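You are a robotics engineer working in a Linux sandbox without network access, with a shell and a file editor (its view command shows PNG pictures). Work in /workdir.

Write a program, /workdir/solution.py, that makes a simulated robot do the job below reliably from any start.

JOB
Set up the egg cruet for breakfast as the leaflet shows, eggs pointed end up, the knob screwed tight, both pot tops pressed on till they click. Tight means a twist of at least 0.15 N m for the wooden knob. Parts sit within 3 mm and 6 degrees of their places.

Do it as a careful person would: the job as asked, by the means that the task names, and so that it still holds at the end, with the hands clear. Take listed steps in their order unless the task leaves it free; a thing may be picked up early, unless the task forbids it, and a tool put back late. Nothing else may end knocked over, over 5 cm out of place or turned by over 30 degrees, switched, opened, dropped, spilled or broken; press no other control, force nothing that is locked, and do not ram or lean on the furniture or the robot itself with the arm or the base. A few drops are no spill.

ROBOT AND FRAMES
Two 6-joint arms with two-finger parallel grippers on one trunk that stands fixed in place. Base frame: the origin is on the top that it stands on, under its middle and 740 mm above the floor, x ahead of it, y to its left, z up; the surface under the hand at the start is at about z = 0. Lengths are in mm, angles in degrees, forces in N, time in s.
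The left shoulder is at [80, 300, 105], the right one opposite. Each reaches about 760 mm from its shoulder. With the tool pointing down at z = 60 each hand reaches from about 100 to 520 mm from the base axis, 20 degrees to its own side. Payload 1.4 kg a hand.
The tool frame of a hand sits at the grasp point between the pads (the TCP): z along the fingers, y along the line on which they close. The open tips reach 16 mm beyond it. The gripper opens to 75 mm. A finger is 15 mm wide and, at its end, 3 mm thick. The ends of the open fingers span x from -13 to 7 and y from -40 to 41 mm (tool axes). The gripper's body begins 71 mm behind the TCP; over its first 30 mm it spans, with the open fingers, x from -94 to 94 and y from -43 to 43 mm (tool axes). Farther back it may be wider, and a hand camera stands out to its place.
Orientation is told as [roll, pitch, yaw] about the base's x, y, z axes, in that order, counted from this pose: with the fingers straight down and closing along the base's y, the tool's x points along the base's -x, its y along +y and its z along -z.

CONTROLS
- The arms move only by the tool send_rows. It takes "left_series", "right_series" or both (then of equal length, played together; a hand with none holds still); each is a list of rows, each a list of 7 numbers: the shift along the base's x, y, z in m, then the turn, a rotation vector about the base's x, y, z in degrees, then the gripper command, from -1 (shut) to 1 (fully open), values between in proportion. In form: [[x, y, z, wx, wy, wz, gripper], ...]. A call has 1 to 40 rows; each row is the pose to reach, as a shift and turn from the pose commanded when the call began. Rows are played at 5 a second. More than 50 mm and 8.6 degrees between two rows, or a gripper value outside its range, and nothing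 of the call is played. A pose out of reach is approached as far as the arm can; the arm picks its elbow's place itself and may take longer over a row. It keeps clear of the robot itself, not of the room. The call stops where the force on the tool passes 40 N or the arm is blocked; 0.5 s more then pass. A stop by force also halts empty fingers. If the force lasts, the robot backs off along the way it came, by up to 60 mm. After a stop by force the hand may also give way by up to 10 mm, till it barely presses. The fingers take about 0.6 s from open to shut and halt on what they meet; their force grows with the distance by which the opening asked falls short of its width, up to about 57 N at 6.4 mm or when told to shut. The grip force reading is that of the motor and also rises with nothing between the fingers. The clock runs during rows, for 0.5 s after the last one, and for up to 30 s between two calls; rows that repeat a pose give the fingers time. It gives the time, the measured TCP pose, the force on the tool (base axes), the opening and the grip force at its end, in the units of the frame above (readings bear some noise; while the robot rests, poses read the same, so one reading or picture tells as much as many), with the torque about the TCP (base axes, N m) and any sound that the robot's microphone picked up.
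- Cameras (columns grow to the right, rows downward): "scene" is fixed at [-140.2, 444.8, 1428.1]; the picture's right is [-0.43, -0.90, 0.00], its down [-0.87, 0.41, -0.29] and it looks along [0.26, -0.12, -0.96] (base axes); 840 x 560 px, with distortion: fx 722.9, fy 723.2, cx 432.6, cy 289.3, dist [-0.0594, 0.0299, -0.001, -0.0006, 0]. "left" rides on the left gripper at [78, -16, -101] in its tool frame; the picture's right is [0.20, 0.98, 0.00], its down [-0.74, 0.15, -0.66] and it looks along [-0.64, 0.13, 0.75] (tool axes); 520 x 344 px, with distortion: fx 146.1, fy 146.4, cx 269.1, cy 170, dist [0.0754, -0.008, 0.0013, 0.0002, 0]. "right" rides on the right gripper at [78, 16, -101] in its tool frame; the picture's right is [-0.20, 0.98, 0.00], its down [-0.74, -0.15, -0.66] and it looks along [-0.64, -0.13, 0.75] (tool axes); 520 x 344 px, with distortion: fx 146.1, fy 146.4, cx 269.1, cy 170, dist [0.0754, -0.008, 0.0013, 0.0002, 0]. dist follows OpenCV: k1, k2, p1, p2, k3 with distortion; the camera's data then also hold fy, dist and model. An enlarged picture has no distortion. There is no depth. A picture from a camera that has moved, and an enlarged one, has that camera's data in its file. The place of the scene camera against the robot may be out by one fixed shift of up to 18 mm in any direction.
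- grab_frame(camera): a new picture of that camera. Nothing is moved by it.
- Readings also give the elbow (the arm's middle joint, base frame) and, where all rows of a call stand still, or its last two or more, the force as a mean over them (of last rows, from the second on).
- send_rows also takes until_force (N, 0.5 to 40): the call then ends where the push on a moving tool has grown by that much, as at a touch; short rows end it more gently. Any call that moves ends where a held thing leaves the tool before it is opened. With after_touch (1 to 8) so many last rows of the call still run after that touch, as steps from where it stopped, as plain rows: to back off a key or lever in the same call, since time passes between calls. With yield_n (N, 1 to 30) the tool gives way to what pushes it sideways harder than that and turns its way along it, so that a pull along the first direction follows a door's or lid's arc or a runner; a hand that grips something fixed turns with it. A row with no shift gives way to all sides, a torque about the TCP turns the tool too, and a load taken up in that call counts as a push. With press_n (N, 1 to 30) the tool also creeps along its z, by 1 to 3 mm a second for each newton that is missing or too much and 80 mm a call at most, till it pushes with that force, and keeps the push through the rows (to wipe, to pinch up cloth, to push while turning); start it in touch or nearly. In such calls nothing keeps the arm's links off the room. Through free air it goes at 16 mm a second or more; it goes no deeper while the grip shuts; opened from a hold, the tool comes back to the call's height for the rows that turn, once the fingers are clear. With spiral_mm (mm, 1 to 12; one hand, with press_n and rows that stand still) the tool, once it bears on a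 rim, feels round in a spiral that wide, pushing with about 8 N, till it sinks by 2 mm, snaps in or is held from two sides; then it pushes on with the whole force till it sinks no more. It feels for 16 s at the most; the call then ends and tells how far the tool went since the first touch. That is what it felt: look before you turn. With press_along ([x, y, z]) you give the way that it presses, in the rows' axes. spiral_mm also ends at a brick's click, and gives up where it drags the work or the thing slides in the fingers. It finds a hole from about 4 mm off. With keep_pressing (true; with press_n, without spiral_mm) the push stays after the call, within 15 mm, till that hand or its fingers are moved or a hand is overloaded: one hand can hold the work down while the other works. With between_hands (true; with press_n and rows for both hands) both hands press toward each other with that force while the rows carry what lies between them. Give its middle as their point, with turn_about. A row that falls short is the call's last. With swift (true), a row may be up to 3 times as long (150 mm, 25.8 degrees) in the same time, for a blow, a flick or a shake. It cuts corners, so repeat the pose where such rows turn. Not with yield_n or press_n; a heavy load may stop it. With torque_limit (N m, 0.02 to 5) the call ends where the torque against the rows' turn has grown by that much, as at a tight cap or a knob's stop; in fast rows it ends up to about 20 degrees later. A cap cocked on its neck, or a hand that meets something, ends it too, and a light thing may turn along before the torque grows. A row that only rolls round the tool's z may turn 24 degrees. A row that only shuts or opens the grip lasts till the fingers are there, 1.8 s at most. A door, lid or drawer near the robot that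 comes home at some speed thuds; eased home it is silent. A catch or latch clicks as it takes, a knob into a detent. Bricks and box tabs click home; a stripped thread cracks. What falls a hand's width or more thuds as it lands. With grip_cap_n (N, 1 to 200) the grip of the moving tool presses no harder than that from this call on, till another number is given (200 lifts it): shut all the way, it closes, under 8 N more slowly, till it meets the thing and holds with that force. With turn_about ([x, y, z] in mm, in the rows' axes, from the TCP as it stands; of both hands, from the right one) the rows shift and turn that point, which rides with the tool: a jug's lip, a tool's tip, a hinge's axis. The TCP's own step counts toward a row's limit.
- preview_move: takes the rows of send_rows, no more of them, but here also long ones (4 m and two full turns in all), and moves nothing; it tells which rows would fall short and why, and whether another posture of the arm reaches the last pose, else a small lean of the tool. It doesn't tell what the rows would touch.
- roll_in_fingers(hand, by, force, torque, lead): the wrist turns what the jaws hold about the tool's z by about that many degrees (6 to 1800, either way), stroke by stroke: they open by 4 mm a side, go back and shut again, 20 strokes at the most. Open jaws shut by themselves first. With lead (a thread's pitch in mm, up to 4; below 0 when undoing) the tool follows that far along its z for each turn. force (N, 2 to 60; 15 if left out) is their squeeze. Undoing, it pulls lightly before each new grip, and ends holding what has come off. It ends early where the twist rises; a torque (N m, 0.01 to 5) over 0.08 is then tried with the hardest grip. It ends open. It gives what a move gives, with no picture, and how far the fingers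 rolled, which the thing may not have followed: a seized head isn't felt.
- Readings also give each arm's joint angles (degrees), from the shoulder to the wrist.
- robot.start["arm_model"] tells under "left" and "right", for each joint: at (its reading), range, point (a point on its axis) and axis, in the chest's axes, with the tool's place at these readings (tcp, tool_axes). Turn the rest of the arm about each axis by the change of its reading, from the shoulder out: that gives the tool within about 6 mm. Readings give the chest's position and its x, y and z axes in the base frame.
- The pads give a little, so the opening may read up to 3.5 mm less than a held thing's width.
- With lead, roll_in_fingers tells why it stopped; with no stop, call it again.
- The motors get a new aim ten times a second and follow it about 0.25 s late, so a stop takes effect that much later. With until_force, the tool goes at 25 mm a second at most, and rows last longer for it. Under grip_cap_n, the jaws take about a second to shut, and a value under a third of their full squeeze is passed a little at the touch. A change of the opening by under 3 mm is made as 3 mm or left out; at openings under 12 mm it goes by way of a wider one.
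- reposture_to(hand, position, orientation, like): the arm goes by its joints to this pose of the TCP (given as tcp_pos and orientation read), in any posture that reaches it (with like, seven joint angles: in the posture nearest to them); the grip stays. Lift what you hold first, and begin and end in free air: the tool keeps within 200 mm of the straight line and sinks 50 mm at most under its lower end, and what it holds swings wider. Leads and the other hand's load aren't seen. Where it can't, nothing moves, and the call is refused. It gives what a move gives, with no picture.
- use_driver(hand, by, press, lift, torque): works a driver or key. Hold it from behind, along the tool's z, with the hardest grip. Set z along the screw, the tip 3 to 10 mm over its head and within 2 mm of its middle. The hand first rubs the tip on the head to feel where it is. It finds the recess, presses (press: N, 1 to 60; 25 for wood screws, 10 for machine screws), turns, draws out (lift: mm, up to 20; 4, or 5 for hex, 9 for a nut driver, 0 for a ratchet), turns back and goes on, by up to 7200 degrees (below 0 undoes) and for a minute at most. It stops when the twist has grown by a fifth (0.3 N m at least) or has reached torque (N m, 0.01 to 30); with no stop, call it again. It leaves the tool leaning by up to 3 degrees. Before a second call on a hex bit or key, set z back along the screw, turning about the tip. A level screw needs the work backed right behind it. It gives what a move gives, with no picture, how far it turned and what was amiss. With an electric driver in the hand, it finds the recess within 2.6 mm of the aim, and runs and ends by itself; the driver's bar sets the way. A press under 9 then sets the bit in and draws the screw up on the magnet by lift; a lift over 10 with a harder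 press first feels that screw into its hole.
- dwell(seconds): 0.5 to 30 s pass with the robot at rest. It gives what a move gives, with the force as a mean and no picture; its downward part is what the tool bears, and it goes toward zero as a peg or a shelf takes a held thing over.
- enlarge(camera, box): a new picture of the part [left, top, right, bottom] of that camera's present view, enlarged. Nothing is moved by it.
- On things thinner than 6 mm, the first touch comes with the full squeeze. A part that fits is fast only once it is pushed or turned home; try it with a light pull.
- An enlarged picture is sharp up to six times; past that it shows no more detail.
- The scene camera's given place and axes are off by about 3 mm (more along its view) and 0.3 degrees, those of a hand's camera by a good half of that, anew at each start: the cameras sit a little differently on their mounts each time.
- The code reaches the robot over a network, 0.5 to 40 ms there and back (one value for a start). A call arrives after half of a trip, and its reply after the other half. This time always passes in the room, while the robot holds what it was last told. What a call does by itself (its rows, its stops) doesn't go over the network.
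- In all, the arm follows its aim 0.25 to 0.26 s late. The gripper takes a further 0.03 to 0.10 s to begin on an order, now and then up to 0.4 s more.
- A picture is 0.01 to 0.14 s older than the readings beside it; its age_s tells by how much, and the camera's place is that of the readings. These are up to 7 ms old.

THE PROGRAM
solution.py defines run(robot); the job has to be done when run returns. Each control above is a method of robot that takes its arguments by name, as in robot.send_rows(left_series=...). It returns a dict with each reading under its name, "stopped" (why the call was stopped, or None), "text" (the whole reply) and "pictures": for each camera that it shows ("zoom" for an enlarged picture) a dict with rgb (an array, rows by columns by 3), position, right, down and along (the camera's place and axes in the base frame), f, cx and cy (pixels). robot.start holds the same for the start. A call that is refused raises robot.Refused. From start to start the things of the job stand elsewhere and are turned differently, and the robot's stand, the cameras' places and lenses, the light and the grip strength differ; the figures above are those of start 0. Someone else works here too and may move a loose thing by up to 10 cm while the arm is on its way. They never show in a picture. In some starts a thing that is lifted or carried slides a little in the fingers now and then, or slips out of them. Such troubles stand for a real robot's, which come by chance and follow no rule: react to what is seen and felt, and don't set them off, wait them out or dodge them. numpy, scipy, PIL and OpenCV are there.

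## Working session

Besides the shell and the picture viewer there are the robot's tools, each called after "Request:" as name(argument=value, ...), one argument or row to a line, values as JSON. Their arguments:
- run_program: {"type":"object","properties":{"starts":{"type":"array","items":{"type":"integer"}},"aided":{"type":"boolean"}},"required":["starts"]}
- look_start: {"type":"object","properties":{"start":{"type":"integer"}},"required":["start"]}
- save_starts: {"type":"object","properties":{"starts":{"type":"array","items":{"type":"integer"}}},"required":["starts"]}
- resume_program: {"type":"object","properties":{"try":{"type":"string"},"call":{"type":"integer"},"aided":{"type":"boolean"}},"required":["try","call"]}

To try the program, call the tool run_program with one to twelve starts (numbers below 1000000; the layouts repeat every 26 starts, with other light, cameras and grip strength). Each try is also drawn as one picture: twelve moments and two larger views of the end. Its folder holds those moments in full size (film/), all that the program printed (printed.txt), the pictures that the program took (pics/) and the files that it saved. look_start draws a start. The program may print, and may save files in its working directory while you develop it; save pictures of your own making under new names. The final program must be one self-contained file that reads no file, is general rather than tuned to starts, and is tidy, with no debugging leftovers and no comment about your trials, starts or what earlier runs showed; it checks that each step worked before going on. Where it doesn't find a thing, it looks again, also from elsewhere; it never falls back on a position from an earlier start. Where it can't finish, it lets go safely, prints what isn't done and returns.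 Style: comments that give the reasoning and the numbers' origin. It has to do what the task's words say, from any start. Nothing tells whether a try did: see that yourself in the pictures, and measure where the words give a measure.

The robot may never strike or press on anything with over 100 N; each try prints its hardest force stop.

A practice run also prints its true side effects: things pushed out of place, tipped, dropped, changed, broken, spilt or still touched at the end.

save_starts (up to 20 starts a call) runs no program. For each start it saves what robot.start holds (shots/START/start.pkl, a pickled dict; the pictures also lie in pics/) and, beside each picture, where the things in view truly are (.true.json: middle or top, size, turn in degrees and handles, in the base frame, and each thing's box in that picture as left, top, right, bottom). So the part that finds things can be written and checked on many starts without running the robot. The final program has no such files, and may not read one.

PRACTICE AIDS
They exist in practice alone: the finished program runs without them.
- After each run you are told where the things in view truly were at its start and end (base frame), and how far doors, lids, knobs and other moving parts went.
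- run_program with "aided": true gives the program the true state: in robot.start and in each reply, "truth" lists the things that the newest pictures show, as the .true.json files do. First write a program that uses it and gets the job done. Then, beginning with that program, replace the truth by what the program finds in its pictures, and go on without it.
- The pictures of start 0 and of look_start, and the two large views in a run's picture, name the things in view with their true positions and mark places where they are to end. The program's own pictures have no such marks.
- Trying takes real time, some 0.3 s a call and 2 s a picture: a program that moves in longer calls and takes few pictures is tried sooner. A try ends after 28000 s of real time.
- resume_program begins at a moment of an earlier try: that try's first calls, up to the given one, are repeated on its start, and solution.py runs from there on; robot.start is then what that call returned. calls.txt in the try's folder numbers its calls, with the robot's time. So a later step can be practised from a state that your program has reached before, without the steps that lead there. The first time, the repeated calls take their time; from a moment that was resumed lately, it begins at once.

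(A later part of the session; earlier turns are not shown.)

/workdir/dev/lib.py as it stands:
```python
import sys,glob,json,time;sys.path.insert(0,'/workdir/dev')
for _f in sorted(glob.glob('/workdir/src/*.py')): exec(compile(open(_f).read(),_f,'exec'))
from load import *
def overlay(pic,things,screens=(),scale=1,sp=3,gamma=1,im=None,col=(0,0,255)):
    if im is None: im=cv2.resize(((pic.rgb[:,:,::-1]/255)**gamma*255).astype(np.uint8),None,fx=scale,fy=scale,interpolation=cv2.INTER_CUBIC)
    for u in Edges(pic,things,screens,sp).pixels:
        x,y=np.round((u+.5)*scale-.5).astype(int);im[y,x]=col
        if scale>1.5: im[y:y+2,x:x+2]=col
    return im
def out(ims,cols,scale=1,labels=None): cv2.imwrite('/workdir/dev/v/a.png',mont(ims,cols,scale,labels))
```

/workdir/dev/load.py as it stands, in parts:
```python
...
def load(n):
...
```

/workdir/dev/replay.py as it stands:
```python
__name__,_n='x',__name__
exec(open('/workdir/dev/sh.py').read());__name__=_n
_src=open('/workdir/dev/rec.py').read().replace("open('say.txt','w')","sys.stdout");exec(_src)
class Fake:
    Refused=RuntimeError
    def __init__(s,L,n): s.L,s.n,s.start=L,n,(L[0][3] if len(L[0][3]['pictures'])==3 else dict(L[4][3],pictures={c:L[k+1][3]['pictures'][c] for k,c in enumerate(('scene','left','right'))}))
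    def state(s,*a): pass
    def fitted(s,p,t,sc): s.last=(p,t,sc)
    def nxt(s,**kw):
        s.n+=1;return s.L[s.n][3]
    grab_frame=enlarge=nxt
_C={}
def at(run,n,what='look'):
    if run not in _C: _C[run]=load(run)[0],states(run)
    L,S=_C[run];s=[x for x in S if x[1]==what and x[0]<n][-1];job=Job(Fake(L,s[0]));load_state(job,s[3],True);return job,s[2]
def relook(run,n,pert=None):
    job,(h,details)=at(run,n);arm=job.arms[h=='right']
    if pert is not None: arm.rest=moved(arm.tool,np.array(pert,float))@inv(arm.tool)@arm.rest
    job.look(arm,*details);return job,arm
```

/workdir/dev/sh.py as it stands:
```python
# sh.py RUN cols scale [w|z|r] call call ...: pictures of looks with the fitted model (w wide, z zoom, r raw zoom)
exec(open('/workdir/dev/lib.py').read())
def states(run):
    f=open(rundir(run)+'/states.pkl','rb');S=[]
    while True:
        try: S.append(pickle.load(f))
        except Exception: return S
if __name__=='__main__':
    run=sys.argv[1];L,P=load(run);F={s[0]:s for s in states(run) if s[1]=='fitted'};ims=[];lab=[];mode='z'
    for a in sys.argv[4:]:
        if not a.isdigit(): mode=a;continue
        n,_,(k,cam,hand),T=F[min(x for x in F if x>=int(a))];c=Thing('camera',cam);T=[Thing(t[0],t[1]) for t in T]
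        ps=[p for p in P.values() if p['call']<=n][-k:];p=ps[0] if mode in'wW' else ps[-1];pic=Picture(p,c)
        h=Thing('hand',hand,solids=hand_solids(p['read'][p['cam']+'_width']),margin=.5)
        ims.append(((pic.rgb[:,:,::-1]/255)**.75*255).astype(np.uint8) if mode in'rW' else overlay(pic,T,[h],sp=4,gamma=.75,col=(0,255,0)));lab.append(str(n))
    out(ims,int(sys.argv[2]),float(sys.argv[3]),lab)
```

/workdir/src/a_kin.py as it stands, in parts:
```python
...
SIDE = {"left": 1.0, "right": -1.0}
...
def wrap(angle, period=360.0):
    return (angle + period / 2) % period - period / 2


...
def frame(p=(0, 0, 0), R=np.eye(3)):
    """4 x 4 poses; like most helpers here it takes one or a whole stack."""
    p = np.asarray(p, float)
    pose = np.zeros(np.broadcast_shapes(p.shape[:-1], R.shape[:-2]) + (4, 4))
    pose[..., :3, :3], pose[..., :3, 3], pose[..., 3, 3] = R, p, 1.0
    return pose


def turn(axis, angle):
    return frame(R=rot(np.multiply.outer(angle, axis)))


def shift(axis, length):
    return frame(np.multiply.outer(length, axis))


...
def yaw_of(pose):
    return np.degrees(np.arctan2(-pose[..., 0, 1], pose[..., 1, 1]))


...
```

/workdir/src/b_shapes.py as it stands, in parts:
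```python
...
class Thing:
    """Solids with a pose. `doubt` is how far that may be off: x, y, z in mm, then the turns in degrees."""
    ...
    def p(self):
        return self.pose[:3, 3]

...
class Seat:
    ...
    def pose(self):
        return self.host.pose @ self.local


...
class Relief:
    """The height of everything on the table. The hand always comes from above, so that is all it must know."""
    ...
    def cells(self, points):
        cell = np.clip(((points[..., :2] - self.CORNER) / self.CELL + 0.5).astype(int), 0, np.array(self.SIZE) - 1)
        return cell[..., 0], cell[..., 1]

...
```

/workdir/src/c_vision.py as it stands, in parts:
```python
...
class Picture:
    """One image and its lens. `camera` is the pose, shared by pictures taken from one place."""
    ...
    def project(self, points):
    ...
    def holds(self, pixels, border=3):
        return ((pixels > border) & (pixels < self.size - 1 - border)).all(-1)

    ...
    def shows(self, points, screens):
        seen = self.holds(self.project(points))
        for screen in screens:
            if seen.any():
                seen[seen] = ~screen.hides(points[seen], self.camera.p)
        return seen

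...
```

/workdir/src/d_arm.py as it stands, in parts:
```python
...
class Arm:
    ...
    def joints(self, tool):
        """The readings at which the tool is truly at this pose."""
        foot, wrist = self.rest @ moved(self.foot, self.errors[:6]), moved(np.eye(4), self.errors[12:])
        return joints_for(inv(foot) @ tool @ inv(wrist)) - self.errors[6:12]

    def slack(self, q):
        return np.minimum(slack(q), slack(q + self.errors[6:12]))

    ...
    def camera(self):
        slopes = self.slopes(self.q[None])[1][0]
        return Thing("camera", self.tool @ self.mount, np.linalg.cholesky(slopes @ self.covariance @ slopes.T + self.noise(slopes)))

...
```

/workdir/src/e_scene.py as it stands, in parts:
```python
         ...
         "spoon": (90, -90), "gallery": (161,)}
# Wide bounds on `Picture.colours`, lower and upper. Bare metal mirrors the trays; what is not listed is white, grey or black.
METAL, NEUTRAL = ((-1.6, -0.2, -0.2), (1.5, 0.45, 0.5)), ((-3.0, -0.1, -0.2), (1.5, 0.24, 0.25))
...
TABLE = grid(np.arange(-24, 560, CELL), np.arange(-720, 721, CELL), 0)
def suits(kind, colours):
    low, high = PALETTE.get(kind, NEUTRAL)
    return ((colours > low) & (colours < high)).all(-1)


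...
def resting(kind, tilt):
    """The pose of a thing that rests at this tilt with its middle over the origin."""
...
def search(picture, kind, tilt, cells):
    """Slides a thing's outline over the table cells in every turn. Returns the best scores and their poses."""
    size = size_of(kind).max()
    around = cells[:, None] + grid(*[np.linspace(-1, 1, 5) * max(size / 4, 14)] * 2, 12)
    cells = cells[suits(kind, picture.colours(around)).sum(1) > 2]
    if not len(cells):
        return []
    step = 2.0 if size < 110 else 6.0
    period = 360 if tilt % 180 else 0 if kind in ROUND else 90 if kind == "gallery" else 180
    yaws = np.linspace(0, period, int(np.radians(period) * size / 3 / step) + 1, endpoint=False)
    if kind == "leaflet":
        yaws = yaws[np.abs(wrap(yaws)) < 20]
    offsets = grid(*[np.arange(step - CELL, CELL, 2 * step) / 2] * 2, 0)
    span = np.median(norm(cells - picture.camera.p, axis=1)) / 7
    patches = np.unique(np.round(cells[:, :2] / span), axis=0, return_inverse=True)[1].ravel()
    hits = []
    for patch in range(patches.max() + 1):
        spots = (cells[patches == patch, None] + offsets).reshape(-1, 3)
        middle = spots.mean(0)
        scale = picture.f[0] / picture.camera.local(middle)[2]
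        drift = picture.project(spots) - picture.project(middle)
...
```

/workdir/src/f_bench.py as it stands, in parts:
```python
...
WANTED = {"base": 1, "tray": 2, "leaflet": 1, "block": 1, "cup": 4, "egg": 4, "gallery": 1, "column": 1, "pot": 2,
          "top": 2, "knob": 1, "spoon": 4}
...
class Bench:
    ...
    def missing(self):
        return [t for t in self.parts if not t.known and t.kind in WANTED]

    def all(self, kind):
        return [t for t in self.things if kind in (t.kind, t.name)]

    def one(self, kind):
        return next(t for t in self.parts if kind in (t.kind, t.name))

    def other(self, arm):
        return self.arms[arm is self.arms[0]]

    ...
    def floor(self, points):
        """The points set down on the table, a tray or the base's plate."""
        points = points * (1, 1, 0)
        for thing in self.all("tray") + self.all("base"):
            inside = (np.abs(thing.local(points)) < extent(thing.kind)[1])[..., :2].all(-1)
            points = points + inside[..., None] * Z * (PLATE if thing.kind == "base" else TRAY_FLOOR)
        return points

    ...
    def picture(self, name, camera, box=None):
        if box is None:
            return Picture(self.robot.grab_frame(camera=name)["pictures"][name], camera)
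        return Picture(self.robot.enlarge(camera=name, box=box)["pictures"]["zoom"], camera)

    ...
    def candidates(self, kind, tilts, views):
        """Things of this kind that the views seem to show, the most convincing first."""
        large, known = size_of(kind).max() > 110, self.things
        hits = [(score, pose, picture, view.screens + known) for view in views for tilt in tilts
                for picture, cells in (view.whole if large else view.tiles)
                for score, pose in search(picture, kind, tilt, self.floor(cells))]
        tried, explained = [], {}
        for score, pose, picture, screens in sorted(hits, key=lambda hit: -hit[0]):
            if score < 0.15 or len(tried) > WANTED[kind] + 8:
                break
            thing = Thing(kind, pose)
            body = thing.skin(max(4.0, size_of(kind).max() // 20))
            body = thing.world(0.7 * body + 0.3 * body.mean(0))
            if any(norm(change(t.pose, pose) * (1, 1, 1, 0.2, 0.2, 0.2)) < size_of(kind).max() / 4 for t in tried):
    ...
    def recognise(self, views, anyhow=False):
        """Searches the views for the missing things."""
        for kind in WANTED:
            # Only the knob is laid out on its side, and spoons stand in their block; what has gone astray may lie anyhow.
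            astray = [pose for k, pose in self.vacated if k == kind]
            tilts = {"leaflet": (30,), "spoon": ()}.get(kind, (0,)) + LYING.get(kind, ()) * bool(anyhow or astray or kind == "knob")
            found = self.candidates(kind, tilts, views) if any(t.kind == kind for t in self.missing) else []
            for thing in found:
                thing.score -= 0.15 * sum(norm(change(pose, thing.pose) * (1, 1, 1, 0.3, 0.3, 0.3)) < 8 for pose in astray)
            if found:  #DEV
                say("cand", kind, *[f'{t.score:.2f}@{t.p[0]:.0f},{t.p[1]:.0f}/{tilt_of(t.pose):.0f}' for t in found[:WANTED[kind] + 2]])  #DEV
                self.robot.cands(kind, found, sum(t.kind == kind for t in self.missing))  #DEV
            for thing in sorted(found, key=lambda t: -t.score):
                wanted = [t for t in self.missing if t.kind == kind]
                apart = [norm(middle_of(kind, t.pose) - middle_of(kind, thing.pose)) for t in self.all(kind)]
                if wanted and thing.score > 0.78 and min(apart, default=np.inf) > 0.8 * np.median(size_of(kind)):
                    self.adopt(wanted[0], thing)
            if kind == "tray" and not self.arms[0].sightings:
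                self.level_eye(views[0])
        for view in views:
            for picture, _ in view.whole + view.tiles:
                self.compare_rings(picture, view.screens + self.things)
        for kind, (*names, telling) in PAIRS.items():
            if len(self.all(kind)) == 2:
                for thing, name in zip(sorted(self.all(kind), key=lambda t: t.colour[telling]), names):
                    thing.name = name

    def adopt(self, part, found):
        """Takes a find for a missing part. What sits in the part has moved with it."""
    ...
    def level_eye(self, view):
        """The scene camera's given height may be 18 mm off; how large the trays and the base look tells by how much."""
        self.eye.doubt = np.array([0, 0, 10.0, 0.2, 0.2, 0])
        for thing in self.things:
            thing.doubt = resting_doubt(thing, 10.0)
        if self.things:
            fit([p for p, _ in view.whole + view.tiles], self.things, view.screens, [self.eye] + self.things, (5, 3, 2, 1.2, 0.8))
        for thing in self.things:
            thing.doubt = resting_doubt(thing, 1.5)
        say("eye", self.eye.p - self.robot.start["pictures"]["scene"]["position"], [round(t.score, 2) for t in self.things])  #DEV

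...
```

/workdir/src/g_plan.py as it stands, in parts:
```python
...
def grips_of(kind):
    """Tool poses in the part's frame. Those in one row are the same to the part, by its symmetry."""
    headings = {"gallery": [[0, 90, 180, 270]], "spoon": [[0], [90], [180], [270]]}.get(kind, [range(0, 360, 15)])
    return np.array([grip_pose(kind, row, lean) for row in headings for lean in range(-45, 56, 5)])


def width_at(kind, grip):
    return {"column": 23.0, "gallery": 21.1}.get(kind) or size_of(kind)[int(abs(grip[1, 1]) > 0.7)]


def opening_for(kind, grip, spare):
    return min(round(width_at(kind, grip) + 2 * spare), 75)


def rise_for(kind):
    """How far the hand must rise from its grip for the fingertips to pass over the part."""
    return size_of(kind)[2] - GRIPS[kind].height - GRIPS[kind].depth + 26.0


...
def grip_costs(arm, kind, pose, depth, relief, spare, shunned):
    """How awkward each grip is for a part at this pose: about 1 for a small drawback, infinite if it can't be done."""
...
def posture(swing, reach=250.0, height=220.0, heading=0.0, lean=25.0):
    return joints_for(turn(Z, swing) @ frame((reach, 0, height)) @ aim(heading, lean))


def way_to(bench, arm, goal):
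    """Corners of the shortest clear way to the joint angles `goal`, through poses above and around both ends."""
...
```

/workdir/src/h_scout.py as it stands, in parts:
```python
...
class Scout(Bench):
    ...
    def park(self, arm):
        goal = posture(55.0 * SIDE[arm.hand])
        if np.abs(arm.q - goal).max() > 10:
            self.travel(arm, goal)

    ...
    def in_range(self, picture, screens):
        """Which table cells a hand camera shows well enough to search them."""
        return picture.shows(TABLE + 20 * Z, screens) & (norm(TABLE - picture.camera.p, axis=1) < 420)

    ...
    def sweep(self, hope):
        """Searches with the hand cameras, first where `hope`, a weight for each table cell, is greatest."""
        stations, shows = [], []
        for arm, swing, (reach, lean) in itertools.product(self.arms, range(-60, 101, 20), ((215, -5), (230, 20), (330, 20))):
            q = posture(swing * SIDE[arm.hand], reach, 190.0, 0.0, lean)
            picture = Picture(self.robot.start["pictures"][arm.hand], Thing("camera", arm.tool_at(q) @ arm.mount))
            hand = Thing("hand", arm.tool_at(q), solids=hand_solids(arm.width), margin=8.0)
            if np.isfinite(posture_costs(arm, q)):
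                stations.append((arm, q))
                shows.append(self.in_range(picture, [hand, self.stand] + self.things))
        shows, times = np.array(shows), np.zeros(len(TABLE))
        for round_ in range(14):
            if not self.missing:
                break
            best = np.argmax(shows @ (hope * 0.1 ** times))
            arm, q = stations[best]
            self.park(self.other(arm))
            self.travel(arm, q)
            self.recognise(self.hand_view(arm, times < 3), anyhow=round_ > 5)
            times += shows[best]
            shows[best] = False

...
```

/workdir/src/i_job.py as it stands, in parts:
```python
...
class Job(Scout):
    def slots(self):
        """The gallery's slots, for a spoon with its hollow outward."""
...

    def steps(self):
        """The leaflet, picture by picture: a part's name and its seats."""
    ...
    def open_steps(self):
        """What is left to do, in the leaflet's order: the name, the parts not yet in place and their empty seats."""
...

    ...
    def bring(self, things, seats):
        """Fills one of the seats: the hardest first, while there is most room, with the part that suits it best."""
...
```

Request:
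run_program(
  starts=[8,27],
  aided=true,
)

```text
start 8: the program ran to its end; ended at 882 s after 985 calls; force stops 0; side effects: none; picture: runs/021_start8/film.png
truly, at the start (base frame, mm): cruet base middle [343.0, 218.0, 63.0], turned -88.0 degrees; column middle [430.0, 422.0, 45.0], turned -90.0 degrees; teal egg cup middle [21.0, 531.0, 23.0], turned -19.0 degrees; boiled egg middle [335.0, 592.0, 32.0], turned -90.0 degrees; teal egg cup middle [103.0, 457.0, 23.0], turned -173.0 degrees; boiled egg middle [335.0, 507.0, 32.0], turned -90.0 degrees; teal egg cup middle [240.0, 422.0, 27.0], turned -90.0 degrees; boiled egg middle [430.0, 592.0, 32.0], turned -90.0 degrees; teal egg cup middle [335.0, 422.0, 27.0], turned -90.0 degrees; boiled egg middle [430.0, 507.0, 32.0], turned -90.0 degrees; salt pot middle [350.0, -98.0, 31.0], turned -90.0 degrees; pepper pot middle [350.0, -164.0, 31.0], turned -90.0 degrees; spoon gallery middle [335.0, -5.0, 13.0], turned -78.0 degrees; egg spoon middle [440.0, 2.0, 61.0], turned -90.0 degrees; egg spoon middle [440.0, -48.0, 61.0], turned -90.0 degrees; egg spoon middle [440.0, -98.0, 61.0], turned -90.0 degrees
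truly, at the end (base frame, mm): cruet base middle [343.0, 218.0, 63.0], turned -88.0 degrees; column middle [430.0, 422.0, 45.0], turned -90.0 degrees; teal egg cup middle [21.0, 531.0, 23.0], turned -19.0 degrees; boiled egg middle [335.0, 592.0, 32.0], turned -90.0 degrees; boiled egg middle [335.0, 507.0, 32.0], turned -90.0 degrees; teal egg cup middle [240.0, 422.0, 27.0], turned -90.0 degrees; boiled egg middle [430.0, 592.0, 32.0], turned -90.0 degrees; teal egg cup middle [335.0, 422.0, 27.0], turned -90.0 degrees; boiled egg middle [430.0, 507.0, 32.0], turned -90.0 degrees; salt pot middle [350.0, -98.0, 31.0], turned -90.0 degrees; pepper pot middle [350.0, -164.0, 31.0], turned -90.0 degrees; spoon gallery middle [335.0, -5.0, 13.0], turned -78.0 degrees; egg spoon middle [440.0, 2.0, 61.0], turned -90.0 degrees; egg spoon middle [440.0, -48.0, 61.0], turned -90.0 degrees; egg spoon middle [440.0, -98.0, 61.0], turned -90.0 degrees; egg spoon middle [440.0, -148.0, 61.0], turned -90.0 degrees
Setback: found no cup
Setback: found no cup
Setback: found no cup
Setback: found no cup
Setback: found no cup
Setback: found no cup
Setback: found no cup
Setback: found no cup

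start 27: the program ran to its end; ended at 93 s after 50 calls; force stops 0; side effects: none; picture: runs/021_start27/film.png
truly, at the start (base frame, mm): cruet base middle [368.0, 221.0, 63.0], turned -93.0 degrees; column middle [430.0, 422.0, 45.0], turned -90.0 degrees; teal egg cup middle [122.0, 578.0, 23.0], turned 81.0 degrees; boiled egg middle [335.0, 592.0, 32.0], turned -90.0 degrees; teal egg cup middle [131.0, 501.0, 23.0], turned 70.0 degrees; boiled egg middle [335.0, 507.0, 32.0], turned -90.0 degrees; teal egg cup middle [240.0, 422.0, 27.0], turned -90.0 degrees; boiled egg middle [430.0, 592.0, 32.0], turned -90.0 degrees; teal egg cup middle [335.0, 422.0, 27.0], turned -90.0 degrees; boiled egg middle [430.0, 507.0, 32.0], turned -90.0 degrees; salt pot middle [350.0, -98.0, 31.0], turned -90.0 degrees; pepper pot middle [350.0, -164.0, 31.0], turned -90.0 degrees; spoon gallery middle [335.0, -5.0, 13.0], turned -78.0 degrees; egg spoon middle [440.0, 2.0, 61.0], turned -90.0 degrees; egg spoon middle [440.0, -48.0, 61.0], turned -90.0 degrees; egg spoon middle [440.0, -98.0, 61.0], turned -90.0 degrees
truly, at the end (base frame, mm): cruet base middle [368.0, 221.0, 63.0], turned -93.0 degrees; column middle [430.0, 422.0, 45.0], turned -90.0 degrees; teal egg cup middle [122.0, 578.0, 23.0], turned 81.0 degrees; boiled egg middle [335.0, 592.0, 32.0], turned -90.0 degrees; teal egg cup middle [131.0, 501.0, 23.0], turned 70.0 degrees; boiled egg middle [335.0, 507.0, 32.0], turned -90.0 degrees; teal egg cup middle [240.0, 422.0, 27.0], turned -90.0 degrees; boiled egg middle [430.0, 592.0, 32.0], turned -90.0 degrees; teal egg cup middle [335.0, 422.0, 27.0], turned -90.0 degrees; boiled egg middle [430.0, 507.0, 32.0],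 turned -90.0 degrees; salt pot middle [350.0, -98.0, 31.0], turned -90.0 degrees; pepper pot middle [350.0, -164.0, 31.0], turned -90.0 degrees; spoon gallery middle [335.0, -5.0, 13.0], turned -78.0 degrees; egg spoon middle [440.0, 2.0, 61.0], turned -90.0 degrees; egg spoon middle [440.0, -48.0, 61.0], turned -90.0 degrees; egg spoon middle [440.0, -98.0, 61.0], turned -90.0 degrees
```

```bash
cd /workdir; cut -c1-200 runs/021_start27/say.txt | grep -v travel; echo; head -75 runs/021_start8/say.txt | cut -c1-200 | tail -62
```

```text
17 cand base 1.03@376,220/0 0.50@438,-518/0 0.44@299,-517/0
17 cand tray 1.44@344,-73/0 1.42@345,507/0 0.81@366,220/0 0.75@510,-513/0
17 eye [-0.   -0.    5.18] [np.float64(0.63), np.float64(0.89), np.float64(0.86)]
17 cand leaflet 0.98@503,619/30 0.98@520,202/30 0.75@465,-216/30
17 cand block 1.04@450,-70/0 0.73@290,57/0 0.67@197,-83/0
17 cand cup 1.24@250,427/0 1.23@345,427/0 1.18@140,507/0 1.16@131,585/0
17 cand egg 1.50@441,513/0 1.48@346,513/0 1.45@441,598/0 0.50@472,43/0 0.47@210,399/0 0.45@441,421/0
17 cand gallery 1.13@346,-2/0 0.42@559,155/0 0.35@519,116/0
17 cand column 1.17@441,427/0 0.50@257,-166/0 0.45@538,95/0
17 cand pot 1.26@361,-96/0 1.17@360,-162/0 0.70@91,-79/0 0.62@251,-151/0
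17 cand top 0.94@255,-161/0 0.75@540,109/0 0.69@564,26/0 0.68@564,107/0
17 cand knob 1.01@95,-66/90 0.75@91,-85/0 0.69@563,252/0
17 missing ['egg', 'gold'] [0.7 0.9 0.7]
21 look left 0.59  cam [10.01  7.    3.59 -0.32 -2.05  4.92] nest0.27/19
23 look left 0.55  cam [-1.58 -2.91  2.59 -0.23 -0.54 -0.34] column0.30/50 nest0.27/17
25 look left 0.56  cam [ 0.98 -1.48  0.55 -0.15  0.45 -0.19] leaflet0.31/130 spoon0.30/24 spoon0.30/23
27 look left 0.66  cam [ 0.35  0.57 -0.09 -0.18 -0.37  0.04]
27 errors True [ 0.32  3.2   1.47 -0.26  0.11 -0.   -0.01  0.17 -0.61 -1.63  1.16  4.64 -0.17  0.07  0.02  0.04  0.01 -0.02]
31 look right 0.59  cam [11.37  0.62  1.1  -1.1   0.36  1.51] spoon0.32/14
33 look right 0.59  cam [-0.53  2.15 -0.52  0.37 -0.6   0.4 ] cup0.30/19 cup0.29/15 column0.34/19
35 look right 0.59  cam [-1.36  0.61 -3.11 -0.48 -0.34  0.18]
37 look right 0.60  cam [ 0.06  1.31  0.05 -0.26  0.06 -0.02] column0.33/20
37 errors True [11.74  3.08  1.65 -0.19 -0.42 -0.03 -0.13  0.57  0.09  0.41  0.33  1.97 -0.01 -0.03 -0.01  0.02 -0.05 -0.01]
39 look right 0.59  cam [ 0.03 -0.04  1.12  0.02  0.27  0.13]
43 cand egg 0.42@310,-12/0 0.33@241,-108/0 0.32@350,-29/0 0.29@375,-126/0 0.22@426,-181/0 0.20@362,27/0
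43 cand top 1.31@255,-95/0 0.53@457,-180/0 0.45@210,38/0 0.43@414,-414/0
46 look left 0.56  cam [ 1.03 -1.13  0.25  0.09  0.25  0.37] column0.31/45 nest0.32/16 nest0.23/14
50 cand egg 1.20@345,596/0 0.42@371,576/0 0.34@289,400/0 0.28@464,402/0 0.27@406,538/0 0.23@225,397/0
50 cpu 45.31

15 cand pot 0.45@354,259/0 0.38@509,66/0 0.36@371,83/0 0.35@509,298/0
15 cand top 0.58@332,98/0 0.46@274,294/0 0.43@400,120/0 0.40@390,102/0
15 cand knob 0.45@422,542/0 0.39@193,8/90 0.37@238,14/90
15 missing ['tray', 'cup', 'cup', 'gallery', 'pepper', 'salt', 'silver', 'gold', 'knob'] [-0.7 -0.7 -0.9 -1. ]
15 travel right 2 [-55. -14.  96.  73.  -0.   0.]
16 travel left 2 [ 18. -10.  98.  71.   0.   0.]
19 look left 0.68  cam [ 0.97 -8.91  3.55 -0.72 -3.08  1.45] nest0.31/28
19 travel left 2 [ -8. -10. 100.  70.  30.  56.]
21 look left 0.71  cam [ 0.93 -0.56  1.61 -0.59  0.7   0.25] nest0.34/15 nest0.35/19
21 travel left 2 [ 42.   1.  91.  68. -29. -54.]
23 look left 0.70  cam [ 0.07  1.44 -0.55 -0.1   0.19 -0.02]
23 travel left 2 [18. 12. 77. 66.  0.  0.]
25 look left 0.77  cam [ 0.04  0.76 -0.71 -0.08  0.04 -0.06]
25 errors True [-8.4  -9.3  -0.69 -0.16  0.08  0.11  0.46 -0.13 -0.65 -1.76 -1.3   1.37  0.02  0.05 -0.01 -0.05  0.01 -0.01]
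25 travel left 2 [ 55. -14.  96.  73.   0.  -0.]
26 travel right 2 [ 37. -10.  98.  71.   0.   0.]
29 look right 0.55  cam [ -1.55 -18.12  -2.64  -0.63   3.04  -0.38]
29 travel right 2 [ 12. -10. 100.  70.  30.  56.]
31 look right 0.54  cam [ 4.82  2.34 -3.23 -0.29 -0.34  0.54] cup0.33/19 column0.33/19
31 travel right 2 [ 61.   1.  91.  68. -29. -54.]
33 look right 0.59  cam [ 2.23  0.29 -2.1  -0.16  0.23  0.11]
33 travel right 2 [37. 12. 77. 66.  0.  0.]
35 look right 0.57  cam [-0.47  1.92  0.61 -0.04  0.11  0.14]
35 errors True [  7.22 -11.05  -0.08  -0.03   0.38  -0.07  -0.28  -0.     0.54   1.75   0.98  -0.11   0.07  -0.03  -0.    -0.04   0.08   0.  ]
35 travel right 2 [-55. -14.  96.  73.  -0.   0.]
36 travel left 2 [-60.   5.  84.  71.   0.   0.]
39 look left 0.67  cam [-2.52 -1.39 -4.7   1.01 -0.12  0.36]
43 cand tray 1.27@335,-82/0 0.71@186,-80/0 0.33@283,-35/0 0.25@311,-158/0
43 cand gallery 1.07@334,-13/0 0.32@360,-155/0
43 cand pot 1.29@349,-106/0 1.02@349,-171/0 0.47@224,-10/0 0.46@231,-136/0
43 cand top 1.35@204,-95/0 1.11@245,-171/0 0.69@250,-186/0 0.55@445,33/0
43 cand knob 1.27@235,-22/0 0.73@227,-9/90 0.62@440,39/0
43 travel left 2 [ 60. -16. 103.  73.   0.   0.]
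46 look left 0.72  cam [-1.19  2.82 -0.02 -0.26 -0.21 -0.33]
51 cand cup 1.11@20,523/0
51 travel right 2 [  0. -16. 103.  73.  -0.   0.]
53 look right 0.69  cam [-3.32  2.47  2.8  -0.27 -0.31 -0.75]
59 travel right 2 [-55. -14.  96.  73.  -0.   0.]
60 travel left 2 [40.  5. 84. 71. -0. -0.]
62 look left 0.77  cam [-0.92  0.65 -0.18 -0.01 -0.11  0.3 ]
67 travel left 2 [-40. -16. 103.  73.   0.   0.]
69 look left 0.69  cam [ 0.76  0.82  0.15 -0.18 -0.   -0.23]
73 travel left 2 [ 55. -14.  96.  73.   0.  -0.]
74 travel right 2 [ 0.  5. 84. 71. -0.  0.]
76 look right 0.69  cam [ 0.86 -0.31 -2.63  0.39 -0.4  -0.44]
80 travel right 2 [-55. -14.  96.  73.  -0.   0.]
81 travel left 2 [-40.   5.  84.  71.   0.   0.]
83 look left 0.68  cam [ 0.27  0.53 -0.03  0.16 -0.01 -0.04]
88 travel left 2 [ 55. -14.  96.  73.   0.  -0.]
89 travel right 2 [60.  5. 84. 71. -0. -0.]
92 look right 0.62  cam [ 2.27 -0.27  1.04 -0.2  -0.06 -0.18]
97 travel right 2 [-55. -14.  96.  73.  -0.   0.]
99 travel left 2 [ 80. -16. 103.  73.   0.  -0.]
101 look left 0.71  cam [-0.84  1.23  0.18  0.16  0.   -0.08]
105 travel left 2 [ 20. -16. 103.  73.  -0.   0.]
107 look left 0.66  cam [ 0.08  0.14  0.39 -0.04 -0.14  0.02]
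112 cand cup 0.38@310,400/180
112 travel left 2 [ 55. -14.  96.  73.   0.  -0.]
113 travel right 2 [ 60. -16. 103.  73.   0.   0.]
115 look right 0.60  cam [ 0.93 -1.23  1.72  0.01  0.1  -0.17]
118 travel right 2 [-20.   5.  84.  71.   0.  -0.]
120 look right 0.71 BARE cam [ 0.15 -1.52 -0.14 -0.11  0.01 -0.07]
```

```bash
cd /workdir; python - <<'E'
s=open('src/e_scene.py').read()
a=s.index('# Wide bounds');b=s.index('CELL = ')
s=s[:a]+'''# Wide bounds on `Picture.colours`, lower and upper, for the things that may look so. Bare metal mirrors the trays.
PALETTE = {
    ("tray",): ((-1.5, 0.08, -0.05), (0.4, 0.6, 0.4)),
    ("block",): ((-1.5, 0.08, 0.16), (0.5, 0.7, 1.0)),
    ("leaflet",): ((-0.3, -0.08, -0.12), (1.5, 0.2, 0.2)),
    ("egg",): ((-0.9, 0.15, 0.12), (0.9, 0.8, 0.8)),
    ("cup",): ((-1.6, -3.0, -0.4), (0.5, -0.2, 0.2)),
    ("knob",): ((-3.0, 0.03, -0.15), (-0.35, 0.6, 0.4)),
    ("top", "silver"): ((-0.85, -0.14, -0.18), (1.5, 0.27, 0.4)),
    ("top", "gold"): ((-1.1, -0.05, 0.35), (1.5, 0.5, 3.0)),
    ("column", "spoon"): ((-1.6, -0.2, -0.2), (1.5, 0.45, 0.5)),
    ("base", "gallery", "pot"): ((-3.0, -0.12, -0.2), (1.5, 0.27, 0.27)),
}
'''+s[b:]
s=s.replace('''    low, high = PALETTE.get(kind, NEUTRAL)
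    return ((colours > low) & (colours < high)).all(-1)''','''    return np.any([((colours > low) & (colours < high)).all(-1) for kinds, (low, high) in PALETTE.items() if kind in kinds], axis=0)''')
s=s.replace('''    if kind == "leaflet":
        yaws = yaws[np.abs(wrap(yaws)) < 20]
''','')
open('src/e_scene.py','w').write(s)
s=open('src/f_bench.py').read()
s=s.replace('''        return [t for t in self.parts if not t.known and t.kind in WANTED]
''','''        return [t for t in self.parts if not t.known and t.kind not in ("nest", "leaflet")]
''')
s=s.replace('''                for score, pose in search(picture, kind, tilt, self.floor(cells))]''','''                for score, pose in search(picture, kind, tilt, self.floor(cells[norm(cells - self.one("base").p, axis=1) < reach]))]''')
s=s.replace('''        hits = [(score''','''        # The leaflet stands behind the base; farther off, walls and doors look much like it.
        reach = 350 if kind == "leaflet" else np.inf
        hits = [(score''')
s=s.replace('if any(t.kind == kind for t in self.missing) else []','if len(self.all(kind)) < WANTED[kind] else []')
s=s.replace('wanted = [t for t in self.missing if t.kind == kind]','wanted = [t for t in self.parts if t.kind == kind and not t.known]')
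s=s.replace('sum(t.kind == kind for t in self.missing)','WANTED[kind]-len(self.all(kind))').replace('[round(t.score, 2) for t in self.things]','np.array([t.score for t in self.things])')
open('src/f_bench.py','w').write(s)
s=open('src/h_scout.py').read()
s=s.replace('''        return picture.shows(TABLE + 20 * Z, screens) & (norm(TABLE - picture.camera.p, axis=1) < 420)''','''        inside = picture.holds(picture.project(TABLE + 20 * Z), 25)
        return inside & picture.shows(TABLE + 20 * Z, screens) & (norm(TABLE - picture.camera.p, axis=1) < 420)''')
s=s.replace('''        for arm, swing, (reach, lean) in itertools.product(self.arms, range(-60, 101, 20), ((215, -5), (230, 20), (330, 20))):
            q = posture(swing * SIDE[arm.hand], reach, 190.0, 0.0, lean)
''','''        for arm, swing, reach, heading in itertools.product(self.arms, range(-45, 116, 20), (220, 330), (0, -65, 65)):
            q = posture(swing * SIDE[arm.hand], reach, 175.0, heading, 15.0)
''')
open('src/h_scout.py','w').write(s)
E
cat > dev/t21.py <<'E'
# offline planning of the whole job on worlds made from the truth
exec(open('/workdir/dev/replay.py').read())
def say(*a): pass
def world(s):
    st=pickle.load(open(f'/workdir/shots/{s}/start.pkl','rb'));f=Fake.__new__(Fake);f.start=st;job=Job(f)
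    T=[t for c in('scene','left','right') for t in json.load(open(f'/workdir/shots/{s}/pics/000_{c}.true.json'))['things']]
    def add(kind,x,y,yaw=0.,tilt=0):
        w=[t for t in job.parts if t.kind==kind and not t.known]
        if w and all(norm(t.p[:2]-(x,y))>10 for t in job.all(kind)): job.adopt(w[0],Thing(kind,frame((x,y,0))@turn(Z,float(yaw))@resting(kind,tilt)))
    def get(n): return [t for t in T if n in t['name']]
    b=get('base')[0];c=get('column')[0];g=get('gallery')[0];gx,gy,_=g['centre']
    add('base',*b['centre'][:2],b['yaw']);job.ring_shades=[-1. if abs(wrap(yaw_of(job.one('base').pose)-b['yaw']))<5 else 1.]
    add('tray',c['centre'][0]-95,c['centre'][1]+86,c['yaw']+90);add('tray',gx,gy-67.5);add('block',gx+105,gy-68);add('leaflet',515,b['centre'][1],0,30)
    for k,n in(('cup','cup'),('egg','boiled'),('gallery','gallery'),('column','column'),('pot','pepper'),('pot','salt')):
        for t in get(n): add(k,*t['centre'][:2],t['yaw'])
    add('top',gx-90,gy-159);add('top',gx-90,gy-93);add('knob',gx-100,gy-8,s*77%360,90*(s%3>0))
    for a in job.arms: a.q=posture(0.)
    return job
def dry(job):
    o=[]
    def travel(arm,q):
        try: n=len(way_to(job,arm,q))
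        except Trouble as e: o.append('NOWAY!')
        arm.q=q
    job.travel=travel
    def pick(m):
        a,t=m.arm,m.thing;job.park(job.other(a));a.jaws=opening_for(t.kind,m.grip,8.);travel(a,a.joints(shift(Z,rise_for(t.kind))@t.pose@m.grip))
        a.held,a.in_hand,a.row,a.width=t,inv(m.grip),m.row,width_at(t.kind,m.grip);a.q=a.joints(shift(Z,(t.seat.depth if t.seat else 0)+12.)@t.pose@m.grip);t.seat=None
    def place(m):
        a,t=m.arm,m.thing;g=m.seat.pose@m.grip_there@a.in_hand;travel(a,a.joints(shift(Z,m.seat.depth+12.)@g@inv(a.in_hand)))
        t.pose=g;t.seat=m.seat if m.seat.depth else None;a.held=None;a.width+=13;a.jaws=a.width;a.q=a.joints(shift(Z,rise_for(t.kind))@g@inv(a.in_hand))
        o.append('%s%s%.0f%s'%(t.name[:3],a.hand[0].upper(),m.cost,('ef'[m.row//21%2] if t.kind=='spoon' else '')+('' if m.seat is m.goal else '>')))
    job.pick,job.place=pick,place;job.tight=True
    try:
        while True:
            x=next(job.open_steps(),None)
            if not x: break
            job.bring(*x[1:])
    except Trouble as e: o.append('FAIL '+str(e))
    return o
if __name__=='__main__':
  for s in map(int,sys.argv[1:]):
    t0=time.time();o=dry(world(s));print(s,'%.0fs'%(time.time()-t0),*o,flush=True)
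E
export OMP_NUM_THREADS=1; timeout 550 python dev/t21.py 16 0 1 2 >/tmp/o1 2>&1 & timeout 550 python dev/t21.py 4 5 6 7 >/tmp/o2 2>&1; wait; cat /tmp/o1 /tmp/o2
```

```text
16 34s colL0 cupL0 cupL0 cupL0 cupL0 salR0 pepR0 silR1 golR1 eggL4 eggL4 eggL4 eggL4 galR0 knoR6 spoR20e> spoR11f spoR10e> spoL1e spoR1e spoR1e
0 37s colL0 cupL0 cupL0 cupL0 cupL0 salL0 pepR0 silL1 golL1 eggL4 eggL4 eggL4 eggL4 galL1 knoL0 spoR32e> spoL21e spoL31e> spoL11f spoR3e spoL2e
1 36s colL0 cupL0 cupL0 cupL0 cupL0 salL0 pepR0 silL1 golL1 eggL4 eggL4 eggL4 eggL4 galL0 knoL19> knoL0 spoR3e spoL1e FAIL no hand can bring the spoon to its place
2 41s colL0 cupL0 cupL0 cupL0 cupL0 salL1 pepR0 silL2 golR1 eggL4 eggL4 eggL4 eggL4 galL1 knoR9 spoR20e> spoR10f spoL4e spoR4e spoR2e
4 26s colR1 cupR1 cupR0 NOWAY! NOWAY! cupR0 cupL2 salR0 pepR0 silR1 golR1 eggL4 eggL4 eggR4 eggL4 galR1 FAIL no hand can bring the knob to its place
5 26s colL1 cupL0 cupL0 cupL0 cupL0 salR0 pepR3 silR1 golL2 eggL4 eggL4 eggL4 eggL4 galR2 FAIL no hand can bring the knob to its place
Traceback (most recent call last):
  File "/workdir/dev/t21.py", line 43, in <module>
    t0=time.time();o=dry(world(s));print(s,'%.0fs'%(time.time()-t0),*o,flush=True)
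                     ~~~^^^^^^^^^^
  File "/workdir/dev/t21.py", line 38, in dry
    job.bring(*x[1:])
    ~~~~~~~~~^^^^^^^^
  File "/workdir/src/i_job.py", line 267, in bring
    moves = [min((plan(self, thing, seat) for thing in things), key=lambda m: m.cost) for seat in seats]
             ~~~^^^^^^^^^^^^^^^^^^^^^^^^^^^^^^^^^^^^^^^^^^^^^^^^^^^^^^^^^^^^^^^^^^^^^
ValueError: min() iterable argument is empty
```

```bash
cd /workdir; cat > dev/t22.py <<'E'
__name__='x';exec(open('/workdir/dev/t21.py').read())
job=world(int(sys.argv[1]));steps=job.steps;job.steps=lambda:list(steps())[:-1];dry(job)
t=job.all('spoon')[-1];rel=Relief([x for x in job.things if x is not t]+[job.stand])
print('leans',list(range(0,56,5)))
for s in job.slots()+[t.seat]:
  for a in job.arms:
    c=grip_costs(a,'spoon',s.pose,72.,rel,6.,[]).reshape(4,21);p=s.pose[:3,3]-a.foot[:3,3];b=np.degrees(np.arctan2(p[1],p[0]))
    top=a.joints(shift(Z,84.)@s.pose@grips_of('spoon'));sl=a.slack(top).reshape(4,21)
    for h in range(4):
        if sl[h].max()>0: print(s.pose[:2,3].round(),a.hand[0],'r%d'%norm(p[:2]),'h',h*90,'rel%4d'%wrap(yaw_of(s.pose)+90*h-b),' '.join('%3.0f'%x if x<99 else ('  x' if k>2 else '  .') for x,k in zip(c[h],sl[h])))
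E
python dev/t22.py 1
```

```text
leans [0, 5, 10, 15, 20, 25, 30, 35, 40, 45, 50, 55]
[332. 223.] l r282 h 0 rel  12   .   .   .   .   .   .   .   .   .   .   .   .   0   0   0   0   1   1   1   1   2
[332. 223.] r r589 h 90 rel  24   .   .   .   .   .   .   .   .   .   .   .   .   .   .   .   .   .   .   .   .   4
[366. 185.] l r326 h 0 rel 107   .   .   .   .   .   .   .   .   .   .   .   .   .   .   .   .   .   .   .   .   .
[366. 185.] l r326 h 270 rel  17   .   .   .   .   .   .   .   .   .   .   .   .   8   7   7   7   7   7   6   6   4
[366. 185.] r r573 h 0 rel  29   .   .   .   .   .   .   .   .   .   .   .   .   .   .   .   .   .   .   .   3   2
[404. 219.] l r353 h 180 rel  10   .   .   .   .   .   .   .   .   .   .   .   .   5   6   7   9  13  13  13  13  14
[370. 257.] l r312 h 90 rel   4   .   .   .   .   .   .   .   .   .   .   .   .   5   7   7   7   7   7   5   4   4
[440.   2.] l r482 h 0 rel  38   .   .   .   .   .   .   .   .   .   .   .   .   .   .   .   2   1   1   1   1   2
[440.   2.] l r482 h 90 rel 128   .   .   .   .   .   .   .   .   .   .   .   .   .   .   .   .   .   .   .   .   .
[440.   2.] l r482 h 270 rel -51   .   .   .   .   .   .   .   .   .   .   .   .   .   .   .   .   2   1   1   3   x
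[440.   2.] r r485 h 0 rel -38   .   .   .   .   .   .   .   .   .   .   .   .   .   .   .   2   1   1   1   1   2
[440.   2.] r r485 h 90 rel  51   .   .   .   .   .   .   .   .   .   .   .   .   .   .   .   .   3   2   5  11  11
```

```bash
cd /workdir; grep -n "thing\|lifted\|placed" runs/020_start16/say.txt | cut -c1-100;  grep "gallery" runs/017_start16/say.txt | cut -c1-80; rm -f dev/v/a.png; python dev/sh.py 20 3 1.2 r $(grep "look" runs/020_start16/say.txt | awk '{print $1}' | sed -n '5p;7p;9p;11p;16p;17p')
```

```text
51:67   thing spoon 0.66 180.0 [ 440.2  -197.63    8.  ]
55:71   lifted 21.5 tilt 0.46 [-2.6 -0.7 -2.3]
281 MOVE gallery right 1.56 to [331.37  20.76  96.  ]
291   thing gallery 0.69 1016.0 [ 334.32 -205.5     4.  ]
313   placed gallery 0.66 [ 0.08 -0.69  1.23 -0.07 -0.02 -0.07]
```

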